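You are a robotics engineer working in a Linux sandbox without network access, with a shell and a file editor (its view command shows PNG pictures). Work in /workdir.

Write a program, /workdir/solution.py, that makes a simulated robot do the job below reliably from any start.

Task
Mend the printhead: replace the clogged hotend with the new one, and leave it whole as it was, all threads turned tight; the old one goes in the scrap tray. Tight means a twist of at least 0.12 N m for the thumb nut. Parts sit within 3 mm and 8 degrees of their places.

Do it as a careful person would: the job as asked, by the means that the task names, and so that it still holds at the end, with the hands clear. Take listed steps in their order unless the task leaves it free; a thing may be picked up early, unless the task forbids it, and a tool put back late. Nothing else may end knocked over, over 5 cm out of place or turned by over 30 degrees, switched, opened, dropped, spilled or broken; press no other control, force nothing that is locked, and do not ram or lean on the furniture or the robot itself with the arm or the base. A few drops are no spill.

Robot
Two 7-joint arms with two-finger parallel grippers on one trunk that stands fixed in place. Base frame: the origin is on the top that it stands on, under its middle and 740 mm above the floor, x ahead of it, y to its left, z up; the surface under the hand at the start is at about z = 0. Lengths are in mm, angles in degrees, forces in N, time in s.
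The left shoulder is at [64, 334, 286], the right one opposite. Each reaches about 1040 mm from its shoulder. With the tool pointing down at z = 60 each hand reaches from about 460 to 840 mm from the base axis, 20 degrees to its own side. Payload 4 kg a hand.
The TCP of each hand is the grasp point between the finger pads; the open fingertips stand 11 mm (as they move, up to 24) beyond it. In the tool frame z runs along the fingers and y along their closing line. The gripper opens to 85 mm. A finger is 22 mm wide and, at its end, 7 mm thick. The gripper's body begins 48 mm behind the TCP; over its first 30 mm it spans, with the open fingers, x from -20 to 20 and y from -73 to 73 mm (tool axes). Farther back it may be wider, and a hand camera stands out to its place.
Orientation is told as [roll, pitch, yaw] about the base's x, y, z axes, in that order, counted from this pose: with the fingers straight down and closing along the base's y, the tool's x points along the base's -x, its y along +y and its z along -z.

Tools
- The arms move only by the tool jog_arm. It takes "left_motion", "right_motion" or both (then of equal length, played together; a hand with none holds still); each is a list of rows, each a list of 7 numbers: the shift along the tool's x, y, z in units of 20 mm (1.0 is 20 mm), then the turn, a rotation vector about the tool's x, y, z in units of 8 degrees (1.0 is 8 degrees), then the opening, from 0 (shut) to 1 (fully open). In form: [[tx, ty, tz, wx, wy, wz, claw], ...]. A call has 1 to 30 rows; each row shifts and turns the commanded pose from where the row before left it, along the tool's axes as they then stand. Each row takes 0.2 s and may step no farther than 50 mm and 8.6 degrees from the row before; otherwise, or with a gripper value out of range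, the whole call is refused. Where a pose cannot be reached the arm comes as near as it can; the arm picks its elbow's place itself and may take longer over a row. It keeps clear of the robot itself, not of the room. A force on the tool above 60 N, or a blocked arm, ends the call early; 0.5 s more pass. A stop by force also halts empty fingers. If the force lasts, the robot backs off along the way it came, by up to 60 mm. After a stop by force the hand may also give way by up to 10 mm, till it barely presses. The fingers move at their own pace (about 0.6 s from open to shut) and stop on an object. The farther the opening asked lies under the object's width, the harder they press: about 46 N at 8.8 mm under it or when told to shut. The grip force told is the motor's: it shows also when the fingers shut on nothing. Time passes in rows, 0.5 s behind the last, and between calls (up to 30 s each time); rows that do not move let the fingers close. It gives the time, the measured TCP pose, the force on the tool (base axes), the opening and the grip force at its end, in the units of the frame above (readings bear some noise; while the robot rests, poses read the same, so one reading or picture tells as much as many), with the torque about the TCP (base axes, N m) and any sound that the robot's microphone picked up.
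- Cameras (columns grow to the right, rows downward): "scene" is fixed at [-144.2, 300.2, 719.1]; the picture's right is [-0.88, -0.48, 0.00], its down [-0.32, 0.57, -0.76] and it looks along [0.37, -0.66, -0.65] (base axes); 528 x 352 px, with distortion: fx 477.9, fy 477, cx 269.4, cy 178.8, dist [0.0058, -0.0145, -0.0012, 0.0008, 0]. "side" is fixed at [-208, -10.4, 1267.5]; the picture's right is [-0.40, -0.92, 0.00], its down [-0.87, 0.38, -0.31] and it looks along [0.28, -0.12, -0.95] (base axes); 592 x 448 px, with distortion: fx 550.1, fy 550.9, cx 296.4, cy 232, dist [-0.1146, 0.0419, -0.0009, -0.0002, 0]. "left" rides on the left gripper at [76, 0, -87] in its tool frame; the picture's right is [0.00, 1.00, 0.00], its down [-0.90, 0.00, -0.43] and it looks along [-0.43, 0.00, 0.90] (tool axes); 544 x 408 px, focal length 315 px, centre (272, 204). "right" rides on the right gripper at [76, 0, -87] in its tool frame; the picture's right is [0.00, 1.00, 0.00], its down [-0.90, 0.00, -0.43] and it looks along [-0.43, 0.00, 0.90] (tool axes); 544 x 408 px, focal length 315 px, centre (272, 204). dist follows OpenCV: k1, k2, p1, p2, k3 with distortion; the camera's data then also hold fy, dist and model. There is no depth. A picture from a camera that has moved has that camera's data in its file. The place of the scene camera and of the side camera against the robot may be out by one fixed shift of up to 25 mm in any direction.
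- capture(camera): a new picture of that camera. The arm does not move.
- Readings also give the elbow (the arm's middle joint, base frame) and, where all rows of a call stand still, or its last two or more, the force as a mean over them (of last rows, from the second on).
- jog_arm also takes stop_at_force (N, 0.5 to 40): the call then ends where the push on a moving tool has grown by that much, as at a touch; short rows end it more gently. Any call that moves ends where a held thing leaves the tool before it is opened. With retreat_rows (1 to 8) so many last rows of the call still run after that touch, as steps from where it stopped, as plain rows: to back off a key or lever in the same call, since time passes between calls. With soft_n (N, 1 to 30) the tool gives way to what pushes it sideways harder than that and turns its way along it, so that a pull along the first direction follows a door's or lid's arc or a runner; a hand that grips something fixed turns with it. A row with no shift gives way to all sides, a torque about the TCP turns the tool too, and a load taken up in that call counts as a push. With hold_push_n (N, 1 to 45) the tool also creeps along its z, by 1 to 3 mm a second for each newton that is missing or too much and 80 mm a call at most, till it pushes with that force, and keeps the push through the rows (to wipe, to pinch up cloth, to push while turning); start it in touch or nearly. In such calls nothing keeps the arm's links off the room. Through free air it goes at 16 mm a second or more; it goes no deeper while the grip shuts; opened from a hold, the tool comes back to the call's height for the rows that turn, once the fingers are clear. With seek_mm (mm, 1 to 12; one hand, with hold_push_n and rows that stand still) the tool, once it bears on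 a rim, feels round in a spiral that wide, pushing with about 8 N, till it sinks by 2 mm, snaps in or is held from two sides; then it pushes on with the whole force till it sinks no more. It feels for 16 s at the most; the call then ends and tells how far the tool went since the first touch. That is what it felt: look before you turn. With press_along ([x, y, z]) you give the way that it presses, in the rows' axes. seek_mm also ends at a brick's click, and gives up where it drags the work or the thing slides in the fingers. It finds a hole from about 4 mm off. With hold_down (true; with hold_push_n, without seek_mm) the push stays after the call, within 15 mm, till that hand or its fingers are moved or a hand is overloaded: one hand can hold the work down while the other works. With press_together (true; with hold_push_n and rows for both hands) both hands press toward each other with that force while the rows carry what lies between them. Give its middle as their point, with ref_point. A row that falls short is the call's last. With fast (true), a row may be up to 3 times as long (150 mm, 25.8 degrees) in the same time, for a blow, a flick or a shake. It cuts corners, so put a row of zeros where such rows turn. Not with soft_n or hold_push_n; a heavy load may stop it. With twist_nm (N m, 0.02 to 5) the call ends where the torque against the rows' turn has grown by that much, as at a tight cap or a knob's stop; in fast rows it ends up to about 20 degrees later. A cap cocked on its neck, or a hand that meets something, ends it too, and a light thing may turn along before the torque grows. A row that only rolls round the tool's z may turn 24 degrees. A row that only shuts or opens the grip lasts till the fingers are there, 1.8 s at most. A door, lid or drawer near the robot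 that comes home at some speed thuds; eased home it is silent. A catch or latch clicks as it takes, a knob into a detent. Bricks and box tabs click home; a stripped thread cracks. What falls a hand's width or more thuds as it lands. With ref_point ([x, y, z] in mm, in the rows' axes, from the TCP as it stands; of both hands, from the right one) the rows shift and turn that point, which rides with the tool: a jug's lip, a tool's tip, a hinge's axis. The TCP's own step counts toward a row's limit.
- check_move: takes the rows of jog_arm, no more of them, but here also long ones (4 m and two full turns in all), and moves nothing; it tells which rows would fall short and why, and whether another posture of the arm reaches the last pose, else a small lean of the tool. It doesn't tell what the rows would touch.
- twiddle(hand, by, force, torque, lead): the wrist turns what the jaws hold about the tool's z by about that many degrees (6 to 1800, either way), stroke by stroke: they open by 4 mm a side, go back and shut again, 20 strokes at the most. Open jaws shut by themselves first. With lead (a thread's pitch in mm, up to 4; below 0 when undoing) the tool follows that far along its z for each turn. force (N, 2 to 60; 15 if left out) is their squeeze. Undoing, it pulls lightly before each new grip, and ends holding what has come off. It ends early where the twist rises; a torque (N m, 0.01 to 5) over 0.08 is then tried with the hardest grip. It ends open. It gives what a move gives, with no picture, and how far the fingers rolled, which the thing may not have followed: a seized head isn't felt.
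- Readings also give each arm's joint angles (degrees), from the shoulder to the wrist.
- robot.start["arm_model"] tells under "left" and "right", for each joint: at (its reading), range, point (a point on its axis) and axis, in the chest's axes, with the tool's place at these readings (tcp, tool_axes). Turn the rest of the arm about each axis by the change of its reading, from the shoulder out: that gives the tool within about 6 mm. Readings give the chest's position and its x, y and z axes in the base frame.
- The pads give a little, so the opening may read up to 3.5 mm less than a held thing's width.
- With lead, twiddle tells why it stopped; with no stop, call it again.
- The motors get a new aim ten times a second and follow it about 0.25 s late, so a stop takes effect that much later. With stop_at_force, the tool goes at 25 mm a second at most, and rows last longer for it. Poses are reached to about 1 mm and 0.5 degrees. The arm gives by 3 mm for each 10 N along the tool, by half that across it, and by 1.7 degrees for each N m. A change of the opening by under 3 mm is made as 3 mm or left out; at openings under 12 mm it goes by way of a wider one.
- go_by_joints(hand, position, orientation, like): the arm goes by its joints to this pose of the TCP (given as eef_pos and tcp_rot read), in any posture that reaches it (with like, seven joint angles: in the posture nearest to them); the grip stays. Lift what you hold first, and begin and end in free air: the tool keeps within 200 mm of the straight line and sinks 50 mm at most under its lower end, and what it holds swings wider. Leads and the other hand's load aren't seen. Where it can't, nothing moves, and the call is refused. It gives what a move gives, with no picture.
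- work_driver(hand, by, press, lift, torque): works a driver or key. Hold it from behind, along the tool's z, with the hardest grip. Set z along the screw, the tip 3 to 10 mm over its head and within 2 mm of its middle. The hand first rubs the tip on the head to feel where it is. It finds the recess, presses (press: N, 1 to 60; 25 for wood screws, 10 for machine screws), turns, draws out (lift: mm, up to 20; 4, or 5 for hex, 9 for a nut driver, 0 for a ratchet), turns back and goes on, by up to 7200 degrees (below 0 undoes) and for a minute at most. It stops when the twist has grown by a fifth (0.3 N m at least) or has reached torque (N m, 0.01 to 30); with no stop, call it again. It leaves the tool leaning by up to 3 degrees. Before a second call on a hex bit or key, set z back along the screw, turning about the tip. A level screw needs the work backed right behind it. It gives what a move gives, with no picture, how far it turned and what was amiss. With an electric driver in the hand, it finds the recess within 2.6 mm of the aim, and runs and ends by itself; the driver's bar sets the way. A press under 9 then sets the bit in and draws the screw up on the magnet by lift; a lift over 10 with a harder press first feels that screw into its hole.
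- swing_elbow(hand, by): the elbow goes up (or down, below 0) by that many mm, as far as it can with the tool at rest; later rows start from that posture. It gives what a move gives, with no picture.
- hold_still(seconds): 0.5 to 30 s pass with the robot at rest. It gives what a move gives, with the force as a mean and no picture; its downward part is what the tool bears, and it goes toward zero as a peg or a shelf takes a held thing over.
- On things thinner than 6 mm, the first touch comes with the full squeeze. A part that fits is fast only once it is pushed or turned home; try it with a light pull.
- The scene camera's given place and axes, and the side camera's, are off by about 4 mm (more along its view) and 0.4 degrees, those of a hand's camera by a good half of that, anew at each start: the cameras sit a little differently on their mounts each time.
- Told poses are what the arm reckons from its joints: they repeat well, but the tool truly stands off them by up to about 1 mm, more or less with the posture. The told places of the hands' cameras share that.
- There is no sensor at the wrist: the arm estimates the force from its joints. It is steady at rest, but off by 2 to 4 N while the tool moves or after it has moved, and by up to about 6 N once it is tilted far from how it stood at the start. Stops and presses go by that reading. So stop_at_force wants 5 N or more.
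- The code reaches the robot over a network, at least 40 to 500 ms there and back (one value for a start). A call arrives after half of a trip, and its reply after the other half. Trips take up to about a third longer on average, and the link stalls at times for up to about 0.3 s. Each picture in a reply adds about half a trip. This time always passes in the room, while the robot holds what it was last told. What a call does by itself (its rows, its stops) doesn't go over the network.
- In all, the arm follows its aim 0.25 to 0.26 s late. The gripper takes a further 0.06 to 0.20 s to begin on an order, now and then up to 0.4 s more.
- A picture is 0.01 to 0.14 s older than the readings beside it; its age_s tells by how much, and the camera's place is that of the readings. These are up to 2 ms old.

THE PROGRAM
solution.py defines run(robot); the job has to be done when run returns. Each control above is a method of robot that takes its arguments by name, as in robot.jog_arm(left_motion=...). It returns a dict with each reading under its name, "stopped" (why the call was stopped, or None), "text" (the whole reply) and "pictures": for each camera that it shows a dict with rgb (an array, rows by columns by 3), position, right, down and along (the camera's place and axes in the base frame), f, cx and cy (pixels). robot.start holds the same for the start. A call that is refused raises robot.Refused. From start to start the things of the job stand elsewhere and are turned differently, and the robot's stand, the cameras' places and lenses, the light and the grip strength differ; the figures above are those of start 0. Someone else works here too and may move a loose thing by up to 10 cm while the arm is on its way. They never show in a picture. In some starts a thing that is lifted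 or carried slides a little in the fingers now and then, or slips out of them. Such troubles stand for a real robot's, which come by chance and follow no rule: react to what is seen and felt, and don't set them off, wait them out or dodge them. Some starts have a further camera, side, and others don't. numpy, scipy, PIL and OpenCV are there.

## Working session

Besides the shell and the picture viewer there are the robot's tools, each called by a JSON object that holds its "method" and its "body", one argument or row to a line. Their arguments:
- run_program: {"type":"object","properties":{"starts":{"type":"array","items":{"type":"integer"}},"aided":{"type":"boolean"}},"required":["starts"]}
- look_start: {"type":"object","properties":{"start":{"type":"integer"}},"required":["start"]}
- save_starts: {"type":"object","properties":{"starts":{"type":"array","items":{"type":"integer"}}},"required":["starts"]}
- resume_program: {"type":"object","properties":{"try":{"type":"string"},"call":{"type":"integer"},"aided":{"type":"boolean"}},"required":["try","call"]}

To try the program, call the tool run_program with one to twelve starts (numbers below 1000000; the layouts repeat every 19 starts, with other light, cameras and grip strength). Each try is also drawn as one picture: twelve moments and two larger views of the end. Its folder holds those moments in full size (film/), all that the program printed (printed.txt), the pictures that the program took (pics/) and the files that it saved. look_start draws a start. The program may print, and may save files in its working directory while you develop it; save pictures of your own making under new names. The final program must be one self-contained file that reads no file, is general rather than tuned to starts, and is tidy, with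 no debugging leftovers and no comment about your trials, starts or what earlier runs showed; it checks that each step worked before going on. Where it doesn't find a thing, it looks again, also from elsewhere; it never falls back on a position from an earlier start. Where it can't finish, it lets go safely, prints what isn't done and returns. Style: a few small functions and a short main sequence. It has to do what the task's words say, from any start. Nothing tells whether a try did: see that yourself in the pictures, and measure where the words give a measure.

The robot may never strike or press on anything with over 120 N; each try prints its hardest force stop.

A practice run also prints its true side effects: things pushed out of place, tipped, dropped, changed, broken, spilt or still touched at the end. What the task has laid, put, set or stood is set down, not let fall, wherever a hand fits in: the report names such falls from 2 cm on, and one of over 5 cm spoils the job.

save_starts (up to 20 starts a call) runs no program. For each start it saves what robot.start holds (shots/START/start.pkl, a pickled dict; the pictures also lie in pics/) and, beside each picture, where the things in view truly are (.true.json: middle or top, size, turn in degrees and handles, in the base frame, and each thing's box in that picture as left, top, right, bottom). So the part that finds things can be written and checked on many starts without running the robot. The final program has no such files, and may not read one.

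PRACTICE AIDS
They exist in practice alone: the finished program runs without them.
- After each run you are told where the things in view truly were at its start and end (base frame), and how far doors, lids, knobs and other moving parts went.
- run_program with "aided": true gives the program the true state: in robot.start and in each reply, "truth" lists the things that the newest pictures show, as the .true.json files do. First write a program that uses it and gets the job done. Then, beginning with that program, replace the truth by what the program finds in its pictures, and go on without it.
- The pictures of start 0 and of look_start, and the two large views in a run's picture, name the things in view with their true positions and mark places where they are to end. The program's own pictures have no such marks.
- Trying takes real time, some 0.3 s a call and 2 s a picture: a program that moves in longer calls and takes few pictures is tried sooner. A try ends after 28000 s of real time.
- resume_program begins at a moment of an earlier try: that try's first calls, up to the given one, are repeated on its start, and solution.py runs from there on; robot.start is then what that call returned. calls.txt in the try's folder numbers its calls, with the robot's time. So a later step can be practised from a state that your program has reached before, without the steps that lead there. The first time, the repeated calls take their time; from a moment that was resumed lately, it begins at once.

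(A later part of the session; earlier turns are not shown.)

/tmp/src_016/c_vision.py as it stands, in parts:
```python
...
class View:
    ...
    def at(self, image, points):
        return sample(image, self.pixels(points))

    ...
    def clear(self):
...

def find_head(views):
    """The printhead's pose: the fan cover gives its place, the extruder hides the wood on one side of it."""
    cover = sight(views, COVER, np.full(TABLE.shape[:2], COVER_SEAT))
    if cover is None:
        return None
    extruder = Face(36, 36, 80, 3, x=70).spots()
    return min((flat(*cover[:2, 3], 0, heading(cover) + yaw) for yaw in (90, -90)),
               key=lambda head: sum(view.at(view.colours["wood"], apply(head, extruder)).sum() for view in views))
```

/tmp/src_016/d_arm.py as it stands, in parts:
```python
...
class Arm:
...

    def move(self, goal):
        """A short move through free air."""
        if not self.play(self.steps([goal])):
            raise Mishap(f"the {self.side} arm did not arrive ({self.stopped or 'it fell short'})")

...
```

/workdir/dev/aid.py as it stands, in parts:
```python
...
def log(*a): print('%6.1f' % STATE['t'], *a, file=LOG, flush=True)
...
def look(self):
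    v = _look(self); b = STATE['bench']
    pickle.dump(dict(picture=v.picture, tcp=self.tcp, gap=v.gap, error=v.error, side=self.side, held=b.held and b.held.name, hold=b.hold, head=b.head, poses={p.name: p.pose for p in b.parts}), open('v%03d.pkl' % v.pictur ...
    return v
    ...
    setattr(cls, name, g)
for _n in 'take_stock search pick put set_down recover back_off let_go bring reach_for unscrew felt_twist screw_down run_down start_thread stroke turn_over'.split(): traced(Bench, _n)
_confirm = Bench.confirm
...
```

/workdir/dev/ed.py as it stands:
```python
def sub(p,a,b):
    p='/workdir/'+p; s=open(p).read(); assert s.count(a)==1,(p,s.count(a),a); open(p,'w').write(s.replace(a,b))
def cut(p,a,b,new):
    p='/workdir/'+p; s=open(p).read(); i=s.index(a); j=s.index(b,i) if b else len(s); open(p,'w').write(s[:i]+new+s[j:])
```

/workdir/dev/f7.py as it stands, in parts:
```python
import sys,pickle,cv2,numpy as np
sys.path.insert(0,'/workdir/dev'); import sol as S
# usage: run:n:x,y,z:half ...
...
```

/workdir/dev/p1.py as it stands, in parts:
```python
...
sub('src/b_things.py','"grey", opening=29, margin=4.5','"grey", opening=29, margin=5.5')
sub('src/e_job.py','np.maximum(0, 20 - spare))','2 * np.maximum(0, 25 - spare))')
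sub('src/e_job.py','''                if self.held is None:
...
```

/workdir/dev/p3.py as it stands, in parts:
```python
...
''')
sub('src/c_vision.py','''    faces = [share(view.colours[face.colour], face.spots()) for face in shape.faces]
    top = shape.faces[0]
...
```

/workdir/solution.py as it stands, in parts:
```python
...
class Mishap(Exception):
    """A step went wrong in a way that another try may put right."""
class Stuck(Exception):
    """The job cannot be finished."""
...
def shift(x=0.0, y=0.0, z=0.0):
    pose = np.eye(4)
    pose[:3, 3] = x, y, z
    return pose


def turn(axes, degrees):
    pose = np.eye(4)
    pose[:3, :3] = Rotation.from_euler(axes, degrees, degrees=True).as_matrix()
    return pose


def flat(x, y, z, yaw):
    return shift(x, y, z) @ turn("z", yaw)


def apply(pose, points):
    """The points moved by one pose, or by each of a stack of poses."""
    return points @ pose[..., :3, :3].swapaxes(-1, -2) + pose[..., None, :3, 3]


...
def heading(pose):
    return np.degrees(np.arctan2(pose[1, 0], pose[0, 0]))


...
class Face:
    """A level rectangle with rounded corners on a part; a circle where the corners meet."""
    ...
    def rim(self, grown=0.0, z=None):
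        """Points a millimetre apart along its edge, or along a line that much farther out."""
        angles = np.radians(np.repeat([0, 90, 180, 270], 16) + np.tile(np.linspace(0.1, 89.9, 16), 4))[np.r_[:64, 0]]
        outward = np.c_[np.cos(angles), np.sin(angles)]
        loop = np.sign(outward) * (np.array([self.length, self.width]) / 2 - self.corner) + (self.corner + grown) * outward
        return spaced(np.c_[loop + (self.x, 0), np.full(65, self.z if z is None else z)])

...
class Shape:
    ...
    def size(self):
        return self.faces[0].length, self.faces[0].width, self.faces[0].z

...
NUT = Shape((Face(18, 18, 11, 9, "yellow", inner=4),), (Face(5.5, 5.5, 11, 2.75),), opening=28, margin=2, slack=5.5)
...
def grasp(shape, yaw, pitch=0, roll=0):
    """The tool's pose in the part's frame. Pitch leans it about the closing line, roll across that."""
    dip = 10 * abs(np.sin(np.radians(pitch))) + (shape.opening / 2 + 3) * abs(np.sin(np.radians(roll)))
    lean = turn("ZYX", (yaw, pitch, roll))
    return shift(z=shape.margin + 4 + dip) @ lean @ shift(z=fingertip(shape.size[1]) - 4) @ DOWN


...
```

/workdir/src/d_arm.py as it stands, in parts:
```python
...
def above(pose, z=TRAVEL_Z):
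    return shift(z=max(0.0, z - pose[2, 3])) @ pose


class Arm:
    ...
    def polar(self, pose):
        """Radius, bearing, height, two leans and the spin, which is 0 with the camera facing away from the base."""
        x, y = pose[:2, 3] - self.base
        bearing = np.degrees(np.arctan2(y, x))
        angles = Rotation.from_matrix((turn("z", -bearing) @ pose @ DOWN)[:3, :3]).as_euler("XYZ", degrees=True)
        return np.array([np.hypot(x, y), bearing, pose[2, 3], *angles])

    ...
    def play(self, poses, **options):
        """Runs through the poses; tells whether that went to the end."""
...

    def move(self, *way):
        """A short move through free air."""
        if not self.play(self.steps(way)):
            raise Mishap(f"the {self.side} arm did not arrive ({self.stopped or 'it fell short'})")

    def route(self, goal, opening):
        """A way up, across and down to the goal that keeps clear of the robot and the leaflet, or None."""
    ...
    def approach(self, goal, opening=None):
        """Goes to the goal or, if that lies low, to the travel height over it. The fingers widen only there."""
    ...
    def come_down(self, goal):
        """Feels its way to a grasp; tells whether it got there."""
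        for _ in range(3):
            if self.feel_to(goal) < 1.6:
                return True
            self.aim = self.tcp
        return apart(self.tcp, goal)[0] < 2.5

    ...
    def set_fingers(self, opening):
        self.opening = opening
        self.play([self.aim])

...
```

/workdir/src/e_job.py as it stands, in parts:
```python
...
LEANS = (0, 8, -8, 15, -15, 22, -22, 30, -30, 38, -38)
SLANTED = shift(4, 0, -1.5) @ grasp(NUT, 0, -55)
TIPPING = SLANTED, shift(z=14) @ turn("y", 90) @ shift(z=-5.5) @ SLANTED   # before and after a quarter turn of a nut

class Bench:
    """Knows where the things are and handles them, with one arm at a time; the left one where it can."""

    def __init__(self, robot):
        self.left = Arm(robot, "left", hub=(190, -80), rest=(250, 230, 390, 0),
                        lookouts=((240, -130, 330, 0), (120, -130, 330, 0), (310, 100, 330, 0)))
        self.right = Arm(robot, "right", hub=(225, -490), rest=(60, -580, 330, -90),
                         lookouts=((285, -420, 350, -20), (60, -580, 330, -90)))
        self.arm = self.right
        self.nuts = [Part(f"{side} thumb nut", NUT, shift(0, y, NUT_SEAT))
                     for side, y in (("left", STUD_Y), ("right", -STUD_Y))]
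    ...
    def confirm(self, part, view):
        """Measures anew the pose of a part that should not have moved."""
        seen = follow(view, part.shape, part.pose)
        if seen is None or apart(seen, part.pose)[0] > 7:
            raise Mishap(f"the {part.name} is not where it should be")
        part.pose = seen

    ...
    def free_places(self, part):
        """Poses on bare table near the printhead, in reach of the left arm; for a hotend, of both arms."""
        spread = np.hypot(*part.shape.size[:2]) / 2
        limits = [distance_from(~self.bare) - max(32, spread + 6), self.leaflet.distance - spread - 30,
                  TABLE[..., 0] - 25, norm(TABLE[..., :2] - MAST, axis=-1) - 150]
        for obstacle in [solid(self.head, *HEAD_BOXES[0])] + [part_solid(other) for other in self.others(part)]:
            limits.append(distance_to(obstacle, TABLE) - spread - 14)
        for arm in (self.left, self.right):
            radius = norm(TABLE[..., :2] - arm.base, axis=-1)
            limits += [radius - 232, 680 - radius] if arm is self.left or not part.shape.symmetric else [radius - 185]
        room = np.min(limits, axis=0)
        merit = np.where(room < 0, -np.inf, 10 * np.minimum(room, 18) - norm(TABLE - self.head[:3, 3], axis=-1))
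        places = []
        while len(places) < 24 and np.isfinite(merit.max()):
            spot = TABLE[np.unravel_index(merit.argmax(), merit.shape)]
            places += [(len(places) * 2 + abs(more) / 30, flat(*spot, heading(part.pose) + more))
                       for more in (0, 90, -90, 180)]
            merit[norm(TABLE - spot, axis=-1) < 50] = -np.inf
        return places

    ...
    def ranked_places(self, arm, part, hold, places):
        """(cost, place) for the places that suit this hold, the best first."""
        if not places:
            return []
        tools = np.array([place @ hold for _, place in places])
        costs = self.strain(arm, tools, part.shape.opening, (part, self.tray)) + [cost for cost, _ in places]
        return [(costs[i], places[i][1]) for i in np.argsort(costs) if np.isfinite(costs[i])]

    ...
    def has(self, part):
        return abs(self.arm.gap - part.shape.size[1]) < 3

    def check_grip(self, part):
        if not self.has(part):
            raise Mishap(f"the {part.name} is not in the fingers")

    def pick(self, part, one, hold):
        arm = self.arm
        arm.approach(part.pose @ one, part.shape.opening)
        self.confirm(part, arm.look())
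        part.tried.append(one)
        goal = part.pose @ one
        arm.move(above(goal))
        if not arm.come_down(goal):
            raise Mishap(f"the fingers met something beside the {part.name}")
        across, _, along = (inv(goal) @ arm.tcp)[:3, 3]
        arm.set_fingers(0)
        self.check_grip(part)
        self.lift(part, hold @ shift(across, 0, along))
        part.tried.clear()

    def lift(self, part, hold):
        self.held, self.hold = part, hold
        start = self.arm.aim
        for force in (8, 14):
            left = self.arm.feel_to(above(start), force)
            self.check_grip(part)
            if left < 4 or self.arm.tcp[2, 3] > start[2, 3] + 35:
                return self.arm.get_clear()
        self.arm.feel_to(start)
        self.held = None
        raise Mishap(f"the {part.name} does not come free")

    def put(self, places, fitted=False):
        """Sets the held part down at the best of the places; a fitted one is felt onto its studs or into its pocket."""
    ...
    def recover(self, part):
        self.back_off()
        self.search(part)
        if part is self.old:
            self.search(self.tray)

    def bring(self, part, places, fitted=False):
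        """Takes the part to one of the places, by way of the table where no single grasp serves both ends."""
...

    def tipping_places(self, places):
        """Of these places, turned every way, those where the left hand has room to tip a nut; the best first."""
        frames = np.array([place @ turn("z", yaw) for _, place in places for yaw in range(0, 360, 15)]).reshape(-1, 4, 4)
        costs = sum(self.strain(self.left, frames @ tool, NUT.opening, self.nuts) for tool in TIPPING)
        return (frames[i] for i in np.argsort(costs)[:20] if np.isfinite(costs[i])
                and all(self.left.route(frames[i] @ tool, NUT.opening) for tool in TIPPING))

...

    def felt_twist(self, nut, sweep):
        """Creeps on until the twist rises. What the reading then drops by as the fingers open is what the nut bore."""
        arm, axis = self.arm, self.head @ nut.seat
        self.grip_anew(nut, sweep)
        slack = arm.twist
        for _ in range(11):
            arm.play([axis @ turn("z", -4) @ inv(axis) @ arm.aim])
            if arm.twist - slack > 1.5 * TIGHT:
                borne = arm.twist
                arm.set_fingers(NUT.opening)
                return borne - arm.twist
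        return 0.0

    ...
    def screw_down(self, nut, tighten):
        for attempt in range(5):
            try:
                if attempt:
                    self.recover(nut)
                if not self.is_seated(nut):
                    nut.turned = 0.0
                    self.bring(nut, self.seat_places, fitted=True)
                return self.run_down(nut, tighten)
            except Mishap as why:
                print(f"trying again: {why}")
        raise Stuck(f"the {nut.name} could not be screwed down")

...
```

View /workdir/v/a.png

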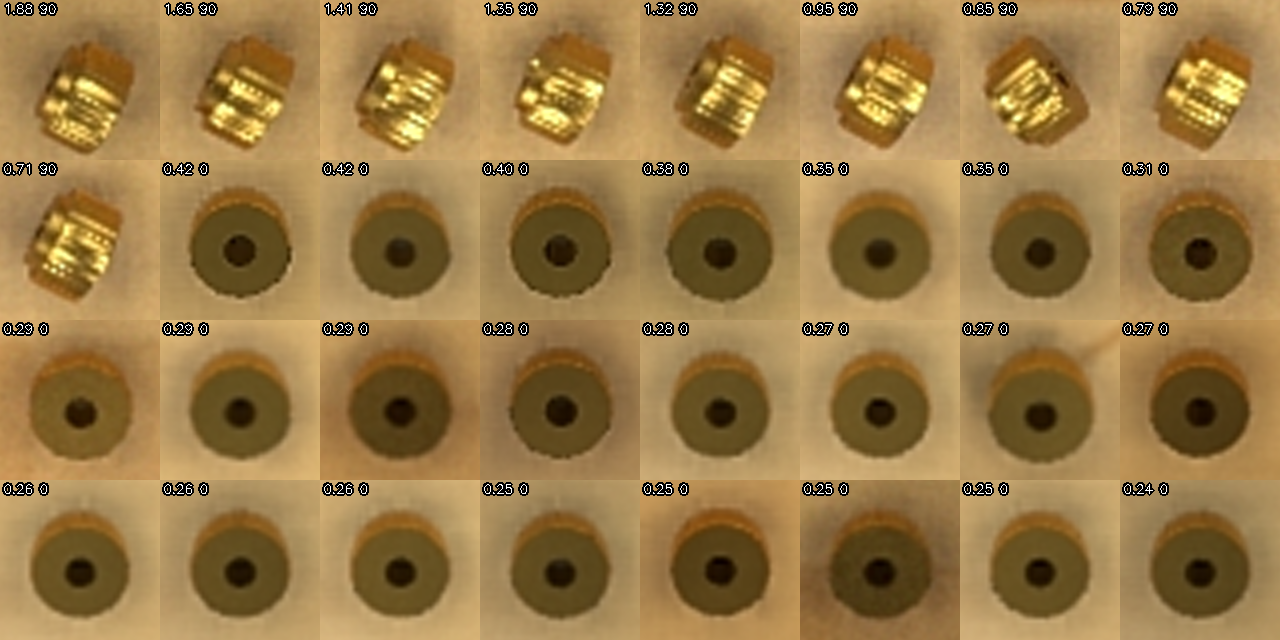

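```bash
cd /workdir; cat > /tmp/e2.py <<'E'
import sys; sys.path.insert(0,'/workdir/dev')
from ed import *
A='src/d_arm.py'; J='src/e_job.py'; C='src/c_vision.py'
sub(C,'def find_head(views):','''def shows_hole(view, pose):
    """Whether a nut has its dark hole on top, which it has not when it lies on its side."""
    hole, ring = (np.median(view.at(view.rgb.mean(axis=2), apply(pose, Face(2 * r, 2 * r, NUT.size[2], r).rim())))
                  for r in (1.3, 5))
    return hole < 0.6 * ring


def find_head(views):''')
cut(J,'SLANTED = ','\n\nclass Bench','''SLANTED = shift(5, 0, -1.5) @ grasp(NUT, 0, -62)   # a fingertip's corner reaches down beside the nut
''')
cut(J,'    def tipping_places','    def felt_twist','''    def lay_flat(self, nut):
        """Takes a nut that lies on its side across its rim, and lets it go tipped far enough to settle on a face."""
        arm, opening = self.arm, 46
        frame = flat(*nut.pose[:3, 3], heading(arm.aim) + (0 if self.has(nut) else 90))
        tool = min((frame @ grasp(NUT, yaw) for yaw in (0, 180)), key=lambda tool: abs(arm.polar(tool)[5]))
        arm.set_fingers(NUT.opening)
        arm.approach(tool, opening)
        self.close_on(nut, tool)
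        self.check_grip(nut)
        self.lift(nut, grasp(NUT, 0, -55))
        self.put(self.free_places)

    def turn_over(self, nut):
        """Picks the nut from the table with the hand leaning far one way, and lets it go leaning the other way."""
        frames = [place for _, place in self.ranked_places(self.left, nut, SLANTED, self.free_places(nut))[:16]]
        frame = next((frame for frame in frames if self.left.route(frame @ SLANTED, NUT.opening)), None)
        if frame is None:
            raise Stuck(f"no room to turn the {nut.name} over")
        self.bring(nut, lambda _: [(0, frame @ turn("z", yaw)) for yaw in range(0, 360, 30)])
        self.pick(nut, turn("z", heading(frame) - heading(nut.pose)) @ SLANTED, grasp(NUT, 0, 45))
        self.put(self.free_places)

''')
cut(J,'    def pick(self','    def lift(','''    def close_on(self, part, tool):
        if not self.arm.come_down(tool):
            raise Mishap(f"the fingers met something beside the {part.name}")
        self.arm.set_fingers(0)

    def pick(self, part, one, hold):
        arm = self.arm
        arm.approach(part.pose @ one, part.shape.opening)
        view = arm.look()
        self.confirm(part, view)
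        part.tried.append(one)
        goal = part.pose @ one
        arm.move(above(goal))
        self.close_on(part, goal)
        if part.shape is NUT and arm.gap > 8 and not (self.has(part) and shows_hole(view, part.pose)):
            self.lay_flat(part)
            raise Mishap(f"the {part.name} lay on its side")
        self.check_grip(part)
        across, _, along = (inv(goal) @ arm.tcp)[:3, 3]
        self.lift(part, hold @ shift(across, 0, along))
        part.tried.clear()

''')
sub(J,'''for more in (0, 90, -90, 180)]''','''for more in range(-135, 181, 45 if part.shape.round else 90)]''') if 0 else None
sub(J,'''            places += [(len(places) * 2 + abs(more) / 30, flat(*spot, heading(part.pose) + more))
                       for more in (0, 90, -90, 180)]
''','''            places += [(8 * rank + abs(more) / 30, flat(*spot, heading(part.pose) + more))
                       for more in range(-180, 180, 30 if part.shape.round else 90)]
''')
sub(J,'''        while len(places) < 24 and np.isfinite(merit.max()):
''','''        for rank in range(6):
            if np.isinf(merit.max()):
                break
''')
sub(J,'for attempt in range(5):','for attempt in range(8):')
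sub(A,'''    def move(self, *way):
        """A short move through free air."""
        if not self.play(self.steps(way)):''','''    def move(self, goal):
        """A short move through free air."""
        if not self.play(self.steps([goal])):''')
E
python /tmp/e2.py; sed -i "s/stroke turn_over'/stroke turn_over lay_flat'/" dev/aid.py; cat > dev/fliptest.py <<'E'
def flips(bench, nut):
    for k in range(9):
        try:
            bench.turn_over(nut)
        except Mishap as why:
            print("mishap", why); bench.recover(nut)
        t = [x for x in STATE['truth'] if x['name'] == 'thumb nut' and x['centre'][2] < 30]
        print("flip", k, [(x['centre'], x['tilt']) for x in t])
def steps(bench):
    nut = bench.nuts[1]
    yield "find", bench.take_stock
    yield "flip", partial(flips, bench, nut)
    yield "screw", partial(bench.screw_down, nut, tighten=True)
E
sh dev/mk.sh spy; cat dev/fliptest.py >> solution.py
```

```text
(no output)
```

{"method": "run_program", "body": {
  "starts": [58,91,71,69],
  "aided": true
}}

```text
start 58: the program ran to its end; ended at 1096 s after 739 calls; force stops 0; side effects: pressed on rig chart with the arm or base; picture: runs/018_start58/film.png
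truly, at the start (base frame, mm): new hotend middle [80.0, -166.0, 7.0], turned -160.0 degrees; hotend clamp middle [120.0, -50.0, 52.0], turned -90.0 degrees; fan cover middle [120.0, -50.0, 61.0], turned -90.0 degrees; thumb nut middle [120.0, -16.0, 72.0], turned -90.0 degrees; thumb nut middle [120.0, -84.0, 72.0], turned -90.0 degrees; clogged hotend middle [108.0, -50.0, 43.0], turned -90.0 degrees; scrap top [186.0, -219.0, 4.0], turned -96.0 degrees; leaflet middle [364.0, -152.0, 133.0], turned -93.0 degrees; tape measure middle [470.0, 250.0, 33.0], turned 82.0 degrees
truly, at the end (base frame, mm): new hotend middle [80.0, -166.0, 7.0], turned -160.0 degrees; hotend clamp middle [120.0, -50.0, 52.0], turned -90.0 degrees; fan cover middle [120.0, -50.0, 61.0], turned -90.0 degrees; thumb nut middle [120.0, -16.0, 72.0], turned -90.0 degrees; thumb nut middle [128.0, 71.0, 6.0], turned -9.0 degrees; clogged hotend middle [108.0, -50.0, 43.0], turned -90.0 degrees; scrap top [186.0, -219.0, 4.0], turned -96.0 degrees; parts rest middle [13.0, 131.0, 6.0], turned -85.0 degrees; scrap tray middle [186.0, -219.0, 11.0], turned -96.0 degrees; leaflet middle [373.0, -178.0, 133.0], turned -96.0 degrees; tape measure middle [470.0, 250.0, 33.0], turned 82.0 degrees; black plug middle [120.0, 461.0, 6.0], turned -90.0 degrees; black lead middle [-1.0, 485.0, 3.0]
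flip 0 [([118.0, 68.0, 9.0], 90)]
trying again: the right thumb nut lay on its side
mishap the right thumb nut is not where it should be
flip 1 [([119.0, 72.0, 9.0], 90)]
trying again: the right thumb nut is not where it should be
mishap the right thumb nut is not where it should be
flip 2 [([122.0, 64.0, 9.0], 90)]
trying again: the right thumb nut lay on its side
mishap the fingers met something beside the right thumb nut
flip 3 [([129.0, 71.0, 6.0], 180)]
mishap the right thumb nut is not where it should be
flip 4 [([121.0, 73.0, 9.0], 90)]
trying again: the right thumb nut is not where it should be
mishap the right thumb nut does not come free
flip 5 [([131.0, 64.0, 7.0], 180)]
mishap the fingers met something beside the right thumb nut
Stopped: the left arm was stopped (stopped in row 1 (left hand): the arm was blocked (upper arm on something outside); the commanded pose is now the measured one). Not done: flip; screw.

start 91: the program ran to its end; ended at 1754 s after 1482 calls; force stops 0; side effects: none; picture: runs/018_start91/film.png
truly, at the start (base frame, mm): new hotend middle [-2.0, -231.0, 7.0], turned 163.0 degrees; fan cover middle [120.0, -50.0, 61.0], turned -90.0 degrees; thumb nut middle [120.0, -16.0, 72.0], turned -90.0 degrees; thumb nut middle [120.0, -84.0, 72.0], turned -90.0 degrees; scrap top [176.0, -289.0, 4.0], turned -79.0 degrees; leaflet middle [373.0, -25.0, 133.0], turned -98.0 degrees
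truly, at the end (base frame, mm): new hotend middle [-2.0, -231.0, 7.0], turned 163.0 degrees; fan cover middle [120.0, -49.0, 61.0], turned -91.0 degrees; thumb nut middle [120.0, -16.0, 72.0], turned -90.0 degrees; thumb nut middle [120.0, -84.0, 72.0], turned 140.0 degrees; clogged hotend middle [108.0, -50.0, 43.0], turned -90.0 degrees; scrap top [176.0, -289.0, 4.0], turned -79.0 degrees; scrap tray middle [176.0, -289.0, 11.0], turned -79.0 degrees; leaflet middle [375.0, -20.0, 133.0], turned -99.0 degrees; parts rest middle [126.0, 159.0, 6.0], turned -57.0 degrees
mishap the right thumb nut is not where it should be
flip 0 [([137.0, 65.0, 9.0], 90)]
trying again: the right thumb nut is not where it should be
mishap the right thumb nut is not where it should be
flip 1 [([139.0, 63.0, 9.0], 90)]
trying again: the right thumb nut is not where it should be
mishap the right thumb nut is not where it should be
flip 2 [([132.0, 72.0, 9.0], 90)]
trying again: the right thumb nut is not where it should be
mishap the right thumb nut is not where it should be
flip 3 [([136.0, 68.0, 9.0], 90)]
trying again: the right thumb nut is not where it should be
mishap the right thumb nut is not where it should be
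flip 4 [([137.0, 68.0, 9.0], 90)]
trying again: the right thumb nut is not where it should be
trying again: the right thumb nut is not where it should be
mishap the right thumb nut is not where it should be
flip 5 [([134.0, 71.0, 9.0], 90)]
trying again: the right thumb nut is not where it should be
trying again: the right thumb nut is not where it should be
mishap the right thumb nut is not where it should be
flip 6 [([124.0, 57.0, 6.0], 0)]
mishap the right thumb nut is not where it should be
flip 7 [([126.0, 57.0, 6.0], 0)]
mishap the right thumb nut is not where it should be
flip 8 [([108.0, 86.0, 9.0], 90)]
trying again: the fingers met something beside the right thumb nut
trying again: the fingers met something beside the right thumb nut
trying again: the fingers met something beside the right thumb nut
trying again: the fingers met something beside the right thumb nut
trying again: the fingers met something beside the right thumb nut
trying again: the fingers met something beside the right thumb nut
trying again: the right thumb nut is not where it should be

start 71: the program ran to its end; ended at 1163 s after 1028 calls; force stops 0; side effects: none; picture: runs/018_start71/film.png
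truly, at the start (base frame, mm): new hotend middle [31.0, -541.0, 7.0], turned -134.0 degrees; fan cover middle [170.0, -300.0, 61.0], turned -90.0 degrees; thumb nut middle [170.0, -266.0, 72.0], turned -90.0 degrees; thumb nut middle [170.0, -334.0, 72.0], turned -90.0 degrees; clogged hotend middle [158.0, -300.0, 43.0], turned -90.0 degrees; scrap top [298.0, -440.0, 4.0], turned 113.0 degrees; leaflet middle [482.0, -350.0, 133.0], turned -89.0 degrees; scrap tray middle [298.0, -440.0, 11.0], turned 113.0 degrees; tape measure middle [520.0, 0.0, 33.0], turned 82.0 degrees; parts rest middle [259.0, -156.0, 6.0], turned -76.0 degrees
truly, at the end (base frame, mm): new hotend middle [31.0, -541.0, 7.0], turned -134.0 degrees; fan cover middle [170.0, -300.0, 61.0], turned -89.0 degrees; thumb nut middle [170.0, -266.0, 72.0], turned -90.0 degrees; thumb nut middle [292.0, -296.0, 9.0], turned 0.0 degrees; clogged hotend middle [158.0, -300.0, 43.0], turned -89.0 degrees; scrap top [298.0, -440.0, 4.0], turned 113.0 degrees; black plug middle [170.0, 211.0, 6.0], turned -90.0 degrees; black lead middle [49.0, 235.0, 3.0]
trying again: the hand met something beside the right thumb nut
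trying again: the left arm was stopped (stopped in row 8 (left hand): the held thing left the tool; the commanded pose is now the measured one)
mishap the right thumb nut is not where it should be
flip 0 [([294.0, -287.0, 9.0], 90)]
trying again: the fingers met something beside the right thumb nut
trying again: the fingers met something beside the right thumb nut
trying again: the fingers met something beside the right thumb nut
trying again: the fingers met something beside the right thumb nut
trying again: the fingers met something beside the right thumb nut
trying again: the fingers met something beside the right thumb nut
trying again: the fingers met something beside the right thumb nut
trying again: the fingers met something beside the right thumb nut
trying again: the fingers met something beside the right thumb nut
trying again: the fingers met something beside the right thumb nut
Stopped: the right thumb nut could not be brought to its place. Not done: flip; screw.

start 69: the program ran to its end; ended at 1565 s after 1114 calls; force stops 0; side effects: pressed on rig chart with the arm or base; picture: runs/018_start69/film.png
truly, at the start (base frame, mm): new hotend middle [141.0, -564.0, 7.0], turned 17.0 degrees; fan cover middle [170.0, -300.0, 61.0], turned -90.0 degrees; thumb nut middle [170.0, -266.0, 72.0], turned -90.0 degrees; thumb nut middle [170.0, -334.0, 72.0], turned -90.0 degrees; clogged hotend middle [158.0, -300.0, 43.0], turned -90.0 degrees; scrap top [266.0, -465.0, 4.0], turned -47.0 degrees; tape measure middle [520.0, 0.0, 33.0], turned 82.0 degrees; leaflet middle [485.0, -326.0, 133.0], turned -88.0 degrees; scrap tray middle [266.0, -465.0, 11.0], turned -47.0 degrees; parts rest middle [183.0, -183.0, 6.0],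 turned -80.0 degrees
truly, at the end (base frame, mm): new hotend middle [141.0, -564.0, 7.0], turned 17.0 degrees; hotend clamp middle [170.0, -300.0, 52.0], turned -90.0 degrees; fan cover middle [170.0, -300.0, 61.0], turned -90.0 degrees; thumb nut middle [170.0, -266.0, 72.0], turned -90.0 degrees; thumb nut middle [170.0, -334.0, 72.0], turned 45.0 degrees; clogged hotend middle [158.0, -299.0, 43.0], turned -91.0 degrees; scrap top [266.0, -465.0, 4.0], turned -47.0 degrees; parts rest middle [183.0, -183.0, 6.0], turned -80.0 degrees; scrap tray middle [266.0, -465.0, 11.0], turned -47.0 degrees; leaflet middle [485.0, -326.0, 133.0], turned -88.0 degrees
mishap the right thumb nut is not where it should be
flip 0 [([319.0, -286.0, 9.0], 90)]
trying again: the right thumb nut is not where it should be
mishap the right thumb nut is not where it should be
flip 1 [([312.0, -286.0, 9.0], 90)]
trying again: the fingers met something beside the right thumb nut
trying again: the right thumb nut lay on its side
mishap the fingers met something beside the right thumb nut
flip 2 [([322.0, -277.0, 6.0], 0)]
mishap the right thumb nut is not where it should be
flip 3 [([320.0, -301.0, 6.0], 0)]
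mishap the fingers met something beside the right thumb nut
flip 4 [([321.0, -276.0, 6.0], 0)]
mishap the fingers met something beside the right thumb nut
flip 5 [([327.0, -276.0, 6.0], 0)]
mishap the right thumb nut is not where it should be
flip 6 [([319.0, -301.0, 6.0], 0)]
mishap the fingers met something beside the right thumb nut
flip 7 [([320.0, -276.0, 6.0], 0)]
mishap the fingers met something beside the right thumb nut
flip 8 [([321.0, -277.0, 6.0], 0)]
```

```bash
cd /workdir; grep -h "blocked" runs/018_start*/log.txt | grep jog | cut -c1-220| sed 's/ \+/ /g'; cat > dev/lg.sh <<'E'
# lg.sh RUN : condensed log
grep -v chk /workdir/runs/$1/log.txt | sed -E 's/(new|clamp|cover|clo|tray)\[[^ ]* [^ ]* [^ ]*//g; s/nut\[[0-9]+, -?[0-9]+, 72\][^ ]*//g; s/ +/ /g; s/\{.stop_at_force.: /{/; s/stopped in row ([0-9]+) \(left hand\)/STOP/' | cut -c1-170
E
sh dev/lg.sh 018_start69 | grep -E "turn_over|lay_flat|pick|put|pic |confirm|!!|set_down" | sed -n 8,75p
```

```text
 601.6 jog l 6 {'stop_at_force': 7} [136.6, 74.2, 33.1] [0.7, 53.7, 30.1] g 19.5 39.3 F [-2.0, -1.4, 1.0] T -0.02 q [-22, 103, -83, 127, 62, 58, 56] stopped in row 4 (left hand): the arm was blocked (upper arm on so
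 673.3 jog l 19 {'stop_at_force': 8} [137.8, 74.8, 79.6] [0.4, 62.7, 30.0] g 27.6 0.0 F [-1.9, -3.1, 0.8] T -0.17 q [-25, 102, -84, 124, 48, 57, 67] stopped in row 12 (left hand): the arm was blocked (upper arm on s
 676.5 jog l 9 {'stop_at_force': 8} [132.2, 72.3, 62.6] [0.7, 63.6, 30.1] g 27.6 0.0 F [-0.1, -3.7, 1.0] T -0.45 q [-25, 101, -78, 124, 47, 53, 71] stopped in row 6 (left hand): the arm was blocked (upper arm on som
 681.3 jog l 6 {'stop_at_force': 7} [133.5, 73.7, 35.5] [0.3, 62.8, 29.9] g 27.6 0.0 F [-2.0, -3.0, 3.0] T -0.13 q [-25, 102, -74, 123, 49, 52, 74] stopped in row 3 (left hand): the arm was blocked (upper arm on som
 682.4 jog l 3 [128.8, 71.4, 52.0] [1.0, 64.2, 30.8] g 27.6 0.0 F [1.3, -2.0, 0.6] T -0.12 q [-25, 102, -76, 124, 47, 52, 73] stopped in row 2 (left hand): the arm was blocked; the commanded pose is now the measure
 684.2 jog l 4 {'stop_at_force': 8} [126.2, 76.5, 53.3] [1.2, 64.8, 30.5] g 27.6 0.1 F [-1.8, -2.6, 1.7] T -0.15 q [-26, 102, -75, 124, 46, 52, 75] stopped in row 4 (left hand): the arm was blocked (upper arm on som
 905.9 jog l 19 {'stop_at_force': 8} [133.4, 75.2, 41.9] [0.3, 63.0, 30.5] g 28.5 0.1 F [-2.1, -3.9, 3.1] T -0.3 q [-26, 102, -75, 124, 49, 52, 74] stopped in row 19 (left hand): the arm was blocked (upper arm on so
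 912.7 jog l 1 [139.7, 77.2, 22.7] [0.0, 61.4, 30.2] g 17.7 38.5 F [-0.9, -4.6, 2.3] T -0.4 q [-26, 102, -73, 122, 50, 52, 75] stopped in row 1 (left hand): the arm was blocked (upper arm on something outside); the
 921.9 jog l 21 {'stop_at_force': 9} [143.7, 72.3, 23.6] [1.4, 61.8, 32.7] g 17.7 39.3 F [-0.7, -4.5, 2.1] T -0.43 q [-26, 102, -73, 122, 50, 51, 74] stopped in row 1 (left hand): the arm was blocked (upper arm on s
 930.5 jog l 21 {'stop_at_force': 15} [143.9, 72.2, 23.6] [1.4, 61.8, 32.7] g 17.7 38.9 F [-0.8, -4.6, 2.3] T -0.43 q [-26, 102, -73, 122, 50, 51, 74] stopped in row 1 (left hand): the arm was blocked (upper arm on 
 940.7 jog l 2 {'stop_at_force': 8} [143.9, 72.2, 23.6] [1.4, 61.8, 32.7] g 17.7 38.4 F [-0.8, -4.7, 2.1] T -0.43 q [-26, 102, -73, 122, 50, 51, 74] stopped in row 1 (left hand): the arm was blocked (upper arm on so
 951.4 jog l 3 [138.7, 69.6, 42.4] [2.0, 63.2, 33.4] g 29.4 0.0 F [-0.8, -3.2, 0.6] T -0.31 q [-26, 102, -75, 123, 48, 51, 73] stopped in row 2 (left hand): the arm was blocked (upper arm on something outside); the
1020.9 jog l 6 {'stop_at_force': 7} [145.0, 79.4, 23.8] [-0.6, 60.8, 29.7] g 27.6 0.1 F [-0.8, -1.9, 1.1] T -0.15 q [-27, 102, -74, 122, 51, 53, 74] stopped in row 6 (left hand): the arm was blocked (upper arm on so
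1026.1 jog l 2 {'stop_at_force': 8} [143.3, 79.9, 22.4] [0.6, 61.2, 30.7] g 27.6 0.1 F [-1.7, -1.7, 2.0] T 0.02 q [-27, 102, -73, 122, 50, 53, 75] stopped in row 2 (left hand): the arm was blocked (upper arm on some
1028.8 jog l 3 [141.7, 79.6, 24.1] [0.9, 61.5, 31.2] g 27.6 0.1 F [-1.0, -2.1, 1.7] T -0.11 q [-27, 102, -73, 122, 50, 53, 74] stopped in row 1 (left hand): the arm was blocked (upper arm on something outside); the
1032.1 jog l 4 {'stop_at_force': 8} [140.6, 78.5, 25.3] [1.2, 61.6, 31.7] g 27.6 0.0 F [0.0, -0.8, 0.4] T -0.02 q [-27, 102, -73, 123, 50, 52, 74] stopped in row 1 (left hand): the arm was blocked (upper arm on some
1034.8 jog l 3 [140.6, 78.5, 25.3] [1.3, 61.6, 31.7] g 27.6 0.0 F [0.0, -0.9, 0.4] T -0.04 q [-27, 102, -73, 123, 50, 52, 74] stopped in row 1 (left hand): the arm was blocked (upper arm on something outside); the 
1037.5 jog l 4 {'stop_at_force': 8} [140.6, 78.5, 25.3] [1.3, 61.6, 31.7] g 27.6 0.0 F [0.0, -0.9, 0.4] T -0.05 q [-27, 102, -73, 123, 50, 52, 74] stopped in row 1 (left hand): the arm was blocked (upper arm on some
1040.2 jog l 3 [140.6, 78.5, 25.3] [1.3, 61.6, 31.7] g 27.6 0.0 F [-0.1, -0.9, 0.2] T -0.05 q [-27, 102, -73, 123, 50, 52, 74] stopped in row 1 (left hand): the arm was blocked (upper arm on something outside); the
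1042.9 jog l 4 {'stop_at_force': 8} [140.6, 78.5, 25.3] [1.3, 61.6, 31.7] g 27.6 0.0 F [0.0, -0.9, 0.4] T -0.04 q [-27, 102, -73, 123, 50, 52, 74] stopped in row 1 (left hand): the arm was blocked (upper arm on some
1045.1 jog l 3 [140.6, 78.5, 25.3] [1.3, 61.6, 31.7] g 27.6 0.0 F [-0.1, -0.7, 0.4] T -0.02 q [-27, 102, -73, 123, 50, 52, 74] stopped in row 1 (left hand): the arm was blocked (upper arm on something outside); the
1047.8 jog l 4 {'stop_at_force': 8} [140.6, 78.5, 25.3] [1.3, 61.6, 31.7] g 27.6 0.0 F [0.0, -0.8, 0.5] T -0.05 q [-27, 102, -73, 123, 50, 52, 74] stopped in row 1 (left hand): the arm was blocked (upper arm on some
1054.9 jog l 26 [140.4, 78.2, 25.7] [1.2, 61.7, 31.7] g 27.6 0.1 F [-0.8, -3.1, 1.9] T -0.26 q [-27, 102, -73, 123, 50, 52, 74] stopped in row 1 (left hand): the arm was blocked (upper arm on something outside); th
1062.5 jog l 16 [139.6, 77.2, 26.9] [1.4, 61.9, 32.2] g 27.6 0.0 F [-2.2, -2.1, 1.1] T -0.08 q [-27, 102, -73, 123, 50, 52, 74] stopped in row 1 (left hand): the arm was blocked (upper arm on something outside); th
1068.5 jog l 30 [139.6, 77.2, 26.9] [1.4, 61.9, 32.2] g 27.6 0.0 F [-2.2, -2.2, 1.1] T -0.1 q [-27, 102, -73, 123, 50, 52, 74] stopped in row 1 (left hand): the arm was blocked (upper arm on something outside); the
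1071.2 jog l 3 [139.6, 77.2, 26.9] [1.4, 61.9, 32.2] g 27.6 0.1 F [-1.9, -2.3, 1.0] T -0.11 q [-27, 102, -73, 123, 50, 52, 74] stopped in row 1 (left hand): the arm was blocked (upper arm on something outside); the
1073.9 jog l 4 {'stop_at_force': 8} [139.6, 77.2, 26.9] [1.4, 61.9, 32.2] g 27.6 0.0 F [-2.2, -2.1, 1.0] T -0.09 q [-27, 102, -73, 123, 50, 52, 74] stopped in row 1 (left hand): the arm was blocked (upper arm on som
1076.6 jog l 3 [139.6, 77.2, 26.9] [1.4, 61.9, 32.2] g 27.6 0.1 F [-2.2, -2.0, 1.1] T -0.08 q [-27, 102, -73, 123, 50, 52, 74] stopped in row 1 (left hand): the arm was blocked (upper arm on something outside); the
1079.3 jog l 4 {'stop_at_force': 8} [139.6, 77.2, 26.9] [1.4, 61.9, 32.2] g 27.6 0.0 F [-2.3, -2.0, 1.2] T -0.07 q [-27, 102, -73, 123, 50, 52, 74] stopped in row 1 (left hand): the arm was blocked (upper arm on som
1082.0 jog l 3 [139.5, 77.1, 27.0] [1.5, 61.9, 32.3] g 27.6 0.0 F [-2.2, -2.2, 1.3] T -0.09 q [-27, 102, -73, 123, 50, 52, 74] stopped in row 1 (left hand): the arm was blocked (upper arm on something outside); the
1084.8 jog l 4 {'stop_at_force': 8} [139.3, 76.8, 27.9] [1.5, 62.0, 32.4] g 27.6 0.1 F [-3.3, -1.7, 1.6] T 0.02 q [-27, 102, -73, 123, 50, 52, 74] stopped in row 1 (left hand): the arm was blocked (upper arm on some
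1087.5 jog l 3 [139.3, 76.8, 27.9] [1.5, 62.0, 32.4] g 27.6 0.0 F [-3.3, -1.7, 1.5] T 0.03 q [-27, 102, -73, 123, 50, 52, 74] stopped in row 1 (left hand): the arm was blocked (upper arm on something outside); the 
1090.2 jog l 4 {'stop_at_force': 8} [139.3, 76.8, 27.9] [1.5, 62.0, 32.4] g 27.6 0.0 F [-3.2, -1.6, 1.5] T 0.05 q [-27, 102, -73, 123, 50, 52, 74] stopped in row 1 (left hand): the arm was blocked (upper arm on some
1095.1 jog l 30 [139.3, 76.8, 27.9] [1.5, 62.0, 32.4] g 27.6 0.0 F [-3.2, -1.7, 1.5] T 0.05 q [-27, 102, -73, 123, 50, 52, 74] stopped in row 1 (left hand): the arm was blocked (upper arm on something outside); the
 773.1 jog l 19 {'stop_at_force': 8} [320.6, -265.5, 71.6] [-2.5, 62.2, 87.4] g 28.5 0.0 F [0.2, 3.3, 1.4] T -0.1 q [8, 98, -83, 110, -33, -37, 126] stopped in row 14 (left hand): the arm was blocked (upper arm on s
 777.3 jog l 2 {'stop_at_force': 8} [323.3, -265.4, 40.7] [-2.5, 62.0, 87.6] g 28.5 0.1 F [1.3, 1.9, 2.4] T -0.27 q [8, 101, -79, 109, -28, -35, 124] stopped in row 2 (left hand): the arm was blocked (upper arm on s
 838.6 jog l 19 {'stop_at_force': 8} [322.8, -265.9, 70.8] [-3.0, 62.1, 87.1] g 28.5 0.1 F [-0.9, 4.2, 1.0] T -0.01 q [8, 99, -83, 110, -33, -38, 127] stopped in row 14 (left hand): the arm was blocked (upper arm on
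 842.2 jog l 8 {'stop_at_force': 8} [322.5, -266.6, 44.0] [-3.8, 62.2, 86.2] g 28.5 0.1 F [0.5, 4.4, -0.6] T -0.21 q [8, 99, -78, 109, -26, -34, 121] stopped in row 8 (left hand): the arm was blocked (upper arm on s
 927.0 jog l 19 {'stop_at_force': 8} [301.8, -276.0, 91.1] [-2.8, 62.3, 86.0] g 28.5 0.1 F [0.6, 4.7, 0.5] T -0.08 q [10, 104, -93, 111, -39, -46, 138] stopped in row 11 (left hand): the arm was blocked (upper arm o
 929.5 jog l 13 {'stop_at_force': 8} [301.1, -273.6, 58.2] [-0.8, 62.0, 87.5] g 28.5 0.1 F [0.5, 3.1, 0.3] T -0.17 q [9, 107, -89, 110, -36, -42, 137] stopped in row 9 (left hand): the arm was blocked (upper arm on 
 931.2 jog l 7 {'stop_at_force': 8} [300.1, -274.7, 50.3] [-2.6, 62.1, 85.4] g 28.5 0.0 F [0.0, 2.9, 0.8] T -0.01 q [9, 106, -87, 109, -34, -41, 136] stopped in row 6 (left hand): the arm was blocked (upper arm on s
 990.7 jog l 19 {'stop_at_force': 8} [321.5, -264.8, 63.2] [-2.2, 62.1, 87.7] g 28.5 0.0 F [1.3, 3.1, 4.0] T -0.13 q [7, 101, -84, 110, -33, -38, 129] stopped in row 16 (left hand): the arm was blocked (upper arm on
 993.1 jog l 6 {'stop_at_force': 8} [322.0, -265.5, 50.8] [-3.8, 62.1, 86.3] g 28.5 0.2 F [-0.8, 4.3, 1.1] T 0.23 q [8, 100, -80, 110, -28, -36, 124] stopped in row 5 (left hand): the arm was blocked (upper arm on s
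 998.5 jog l 3 [318.3, -264.8, 27.2] [-0.1, 61.8, 89.6] g 28.5 0.0 F [-0.6, 3.8, -0.8] T 0.04 q [8, 99, -75, 108, -23, -33, 116] stopped in row 2 (left hand): the arm was blocked (upper arm on something outside); t
1146.7 jog l 19 {'stop_at_force': 8} [320.4, -264.3, 88.6] [-2.5, 62.0, 87.3] g 28.5 0.0 F [2.7, 3.1, 0.3] T -0.42 q [8, 99, -87, 111, -37, -40, 131] stopped in row 11 (left hand): the arm was blocked (upper arm on 
1149.7 jog l 11 {'stop_at_force': 8} [323.2, -265.0, 63.7] [-3.7, 62.0, 86.4] g 28.5 0.1 F [3.7, 1.6, 3.3] T -0.5 q [8, 100, -83, 110, -32, -38, 129] stopped in row 8 (left hand): the arm was blocked (upper arm on s
1152.5 jog l 6 {'stop_at_force': 8} [320.9, -265.5, 50.7] [-4.3, 62.0, 85.8] g 28.5 0.1 F [3.1, 2.8, -0.1] T -0.39 q [8, 99, -80, 110, -28, -36, 123] stopped in row 6 (left hand): the arm was blocked (upper arm on s
1211.8 jog l 19 {'stop_at_force': 8} [322.3, -263.7, 62.4] [-2.9, 62.0, 87.2] g 28.5 0.1 F [1.1, 3.5, 1.0] T -0.1 q [7, 101, -83, 110, -32, -38, 128] stopped in row 16 (left hand): the arm was blocked (upper arm on 
1214.3 jog l 6 {'stop_at_force': 8} [322.6, -265.2, 50.0] [-4.4, 61.9, 85.8] g 28.5 0.0 F [0.5, 4.3, 3.2] T -0.04 q [8, 101, -81, 110, -29, -37, 126] stopped in row 6 (left hand): the arm was blocked (upper arm on s
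1340.2 jog l 18 {'stop_at_force': 8} [118.4, 78.2, 56.2] [0.4, 5.4, -29.5] g 28.5 0.1 F [0.5, 0.7, 0.5] T -0.16 q [26, 83, -101, 134, 73, 90, 47] stopped in row 18 (left hand): the arm was blocked (upper arm on some
1345.6 jog l 2 {'stop_at_force': 8} [114.0, 79.9, 35.2] [0.0, 6.7, -30.2] g 28.5 0.0 F [-0.3, 0.8, -0.5] T -0.06 q [25, 83, -95, 135, 76, 85, 49] stopped in row 2 (left hand): the arm was blocked (upper arm on somet
 50.0 > turn_over right thumb nut 
 60.5 pic 8 
 60.5 confirm right thumb nut (169.6 -334.7 67.0 y0.3 t0) moved 0.2 like 0.96 err [ 0.7 -0.4 0. ] 0.0
 382.5 > put <lambda> 
 386.3 > set_down (322.0 -274.0 27.3 y45.3 t8) 
 396.6 pic 9 nut[320, -276, 6]/34/0 
 396.6 confirm right thumb nut (318.9 -277.7 0.0 y60.3 t0) moved 2.0 like 1.00 err [-1.8 -0.8 0. ] 0.0
 396.6 > pick right thumb nut (11.0 6.4 22.8 y-150.0 t62) (14.2 0.0 27.3 y0.0 t45) 
 403.6 pic 10 nut[320, -276, 6]/34/0 
 403.6 confirm right thumb nut (320.0 -275.8 0.0 y60.3 t0) moved 2.1 like 1.00 err [0. 0.2 0. ] 0.0
 418.9 > put free_places 
 426.2 > set_down (319.9 -261.4 27.8 y90.3 t45) 
 437.3 pic 11 nut[319, -286, 9]/-179/90 
 437.3 confirm FAILED right thumb nut (320.0 -276.0 0.0 y90.3 t0) seen (319.6 -291.2 0.0 y90.3 t0) like 0.45
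 437.3 < put !! the right thumb nut is not where it should be | nut[319, -286, 9]/-179/90 
 437.3 < turn_over !! the right thumb nut is not where it should be | nut[319, -286, 9]/-179/90 
 445.0 pic 12 nut[319, -286, 9]/-179/90 
 450.1 pic 13 nut[319, -286, 9]/-179/90 
 450.1 > turn_over right thumb nut 
 450.1 > pick right thumb nut (0.0 0.0 26.1 y0.0 t0) (0.0 0.0 26.1 y0.0 t0) 
 456.6 pic 14 nut[319, -286, 9]/-179/90 
 456.6 confirm right thumb nut (319.5 -284.2 0.0 y180.0 t0) moved 1.7 like 0.63 err [-0.5 -1.8 4. ] 0.0
 465.1 > lay_flat right thumb nut 
 486.4 > put free_places 
 490.6 > set_down (320.0 -259.5 25.7 y-90.0 t55) 
 500.3 pic 15 
 500.3 confirm FAILED right thumb nut (320.0 -276.0 0.0 y-90.0 t0) seen (318.5 -267.2 0.0 y-90.0 t0) like 0.27
 500.3 < put !! the right thumb nut is not where it should be | nut[319, -275, 13]/141/145 
 500.3 < lay_flat !! the right thumb nut is not where it should be | nut[319, -275, 13]/141/145 
 500.3 < pick !! the right thumb nut is not where it should be | nut[319, -275, 13]/141/145 
 508.2 pic 16 
 514.5 pic 17 
 514.5 > pick right thumb nut (0.0 0.0 26.1 y30.0 t0) (0.0 0.0 26.1 y30.0 t0) 
 521.4 pic 18 
 521.4 confirm right thumb nut (318.0 -268.9 0.0 y0.0 t0) moved 0.4 like 0.99 
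 536.3 > put <lambda> 
 540.1 > set_down (320.2 -276.1 26.6 y-30.0 t0) 
 551.7 pic 19 
 551.7 confirm right thumb nut (320.7 -277.0 0.0 y-60.0 t0) moved 1.2 like 1.00 
 551.7 > pick right thumb nut (-11.0 6.4 22.8 y-30.0 t62) (14.2 0.0 27.3 y0.0 t45) 
 557.1 pic 20 
 557.1 confirm right thumb nut (321.1 -275.1 0.0 y-60.0 t0) moved 1.9 like 1.00 
 572.2 > put free_places 
 579.7 > set_down (320.0 -261.6 28.3 y90.0 t45) 
 589.2 pic 21 nut[312, -286, 9]/179/90 
 589.2 confirm FAILED right thumb nut (320.0 -276.0 0.0 y90.0 t0) seen (312.2 -291.8 0.0 y90.0 t0) like 0.22
 589.2 < put !! the right thumb nut is not where it should be | nut[312, -286, 9]/179/90 
 589.2 < turn_over !! the right thumb nut is not where it should be | nut[312, -286, 9]/179/90 
 596.8 pic 22 nut[312, -286, 9]/179/90 
 601.9 pic 23 nut[312, -286, 9]/179/90 
 601.9 > turn_over right thumb nut 
 601.9 > pick right thumb nut (0.0 0.0 26.1 y0.0 t0) (0.0 0.0 26.1 y0.0 t0) 
 608.3 pic 24 nut[312, -286, 9]/179/90 
 608.3 confirm right thumb nut (311.9 -289.5 0.0 y0.0 t0) moved 2.5 like 0.51 err [0. 3.5 4. ] 0.0
 616.8 > lay_flat right thumb nut 
 633.6 < lay_flat !! the fingers met something beside the right thumb nut | nut[313, -290, 9]/-180/90 
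 633.6 < pick !! the fingers met something beside the right thumb nut | nut[313, -290, 9]/-180/90 
 651.6 pic 25 nut[313, -290, 9]/-180/90 
 658.8 pic 26 nut[313, -290, 9]/-180/90 
 658.8 > pick right thumb nut (0.0 0.0 26.1 y30.0 t0) (0.0 0.0 26.1 y30.0 t0) 
 666.5 pic 27 nut[313, -290, 9]/-180/90 
 666.5 confirm right thumb nut (312.2 -290.5 0.0 y0.0 t0) moved 0.8 like 0.90 err [0.8 0.5 4. ] 0.0
 674.9 > lay_flat right thumb nut 
 694.6 > put free_places 
 698.6 > set_down (320.0 -259.5 25.7 y-90.0 t55) 
 710.6 pic 28 nut[321, -270, 6]/134/0 
 710.6 confirm right thumb nut (320.6 -269.3 0.0 y-90.0 t0) moved 6.7 like 1.00 err [ 0.7 -0.2 0. ] 0.0
 710.6 < pick !! the right thumb nut lay on its side | nut[321, -270, 6]/134/0 
```

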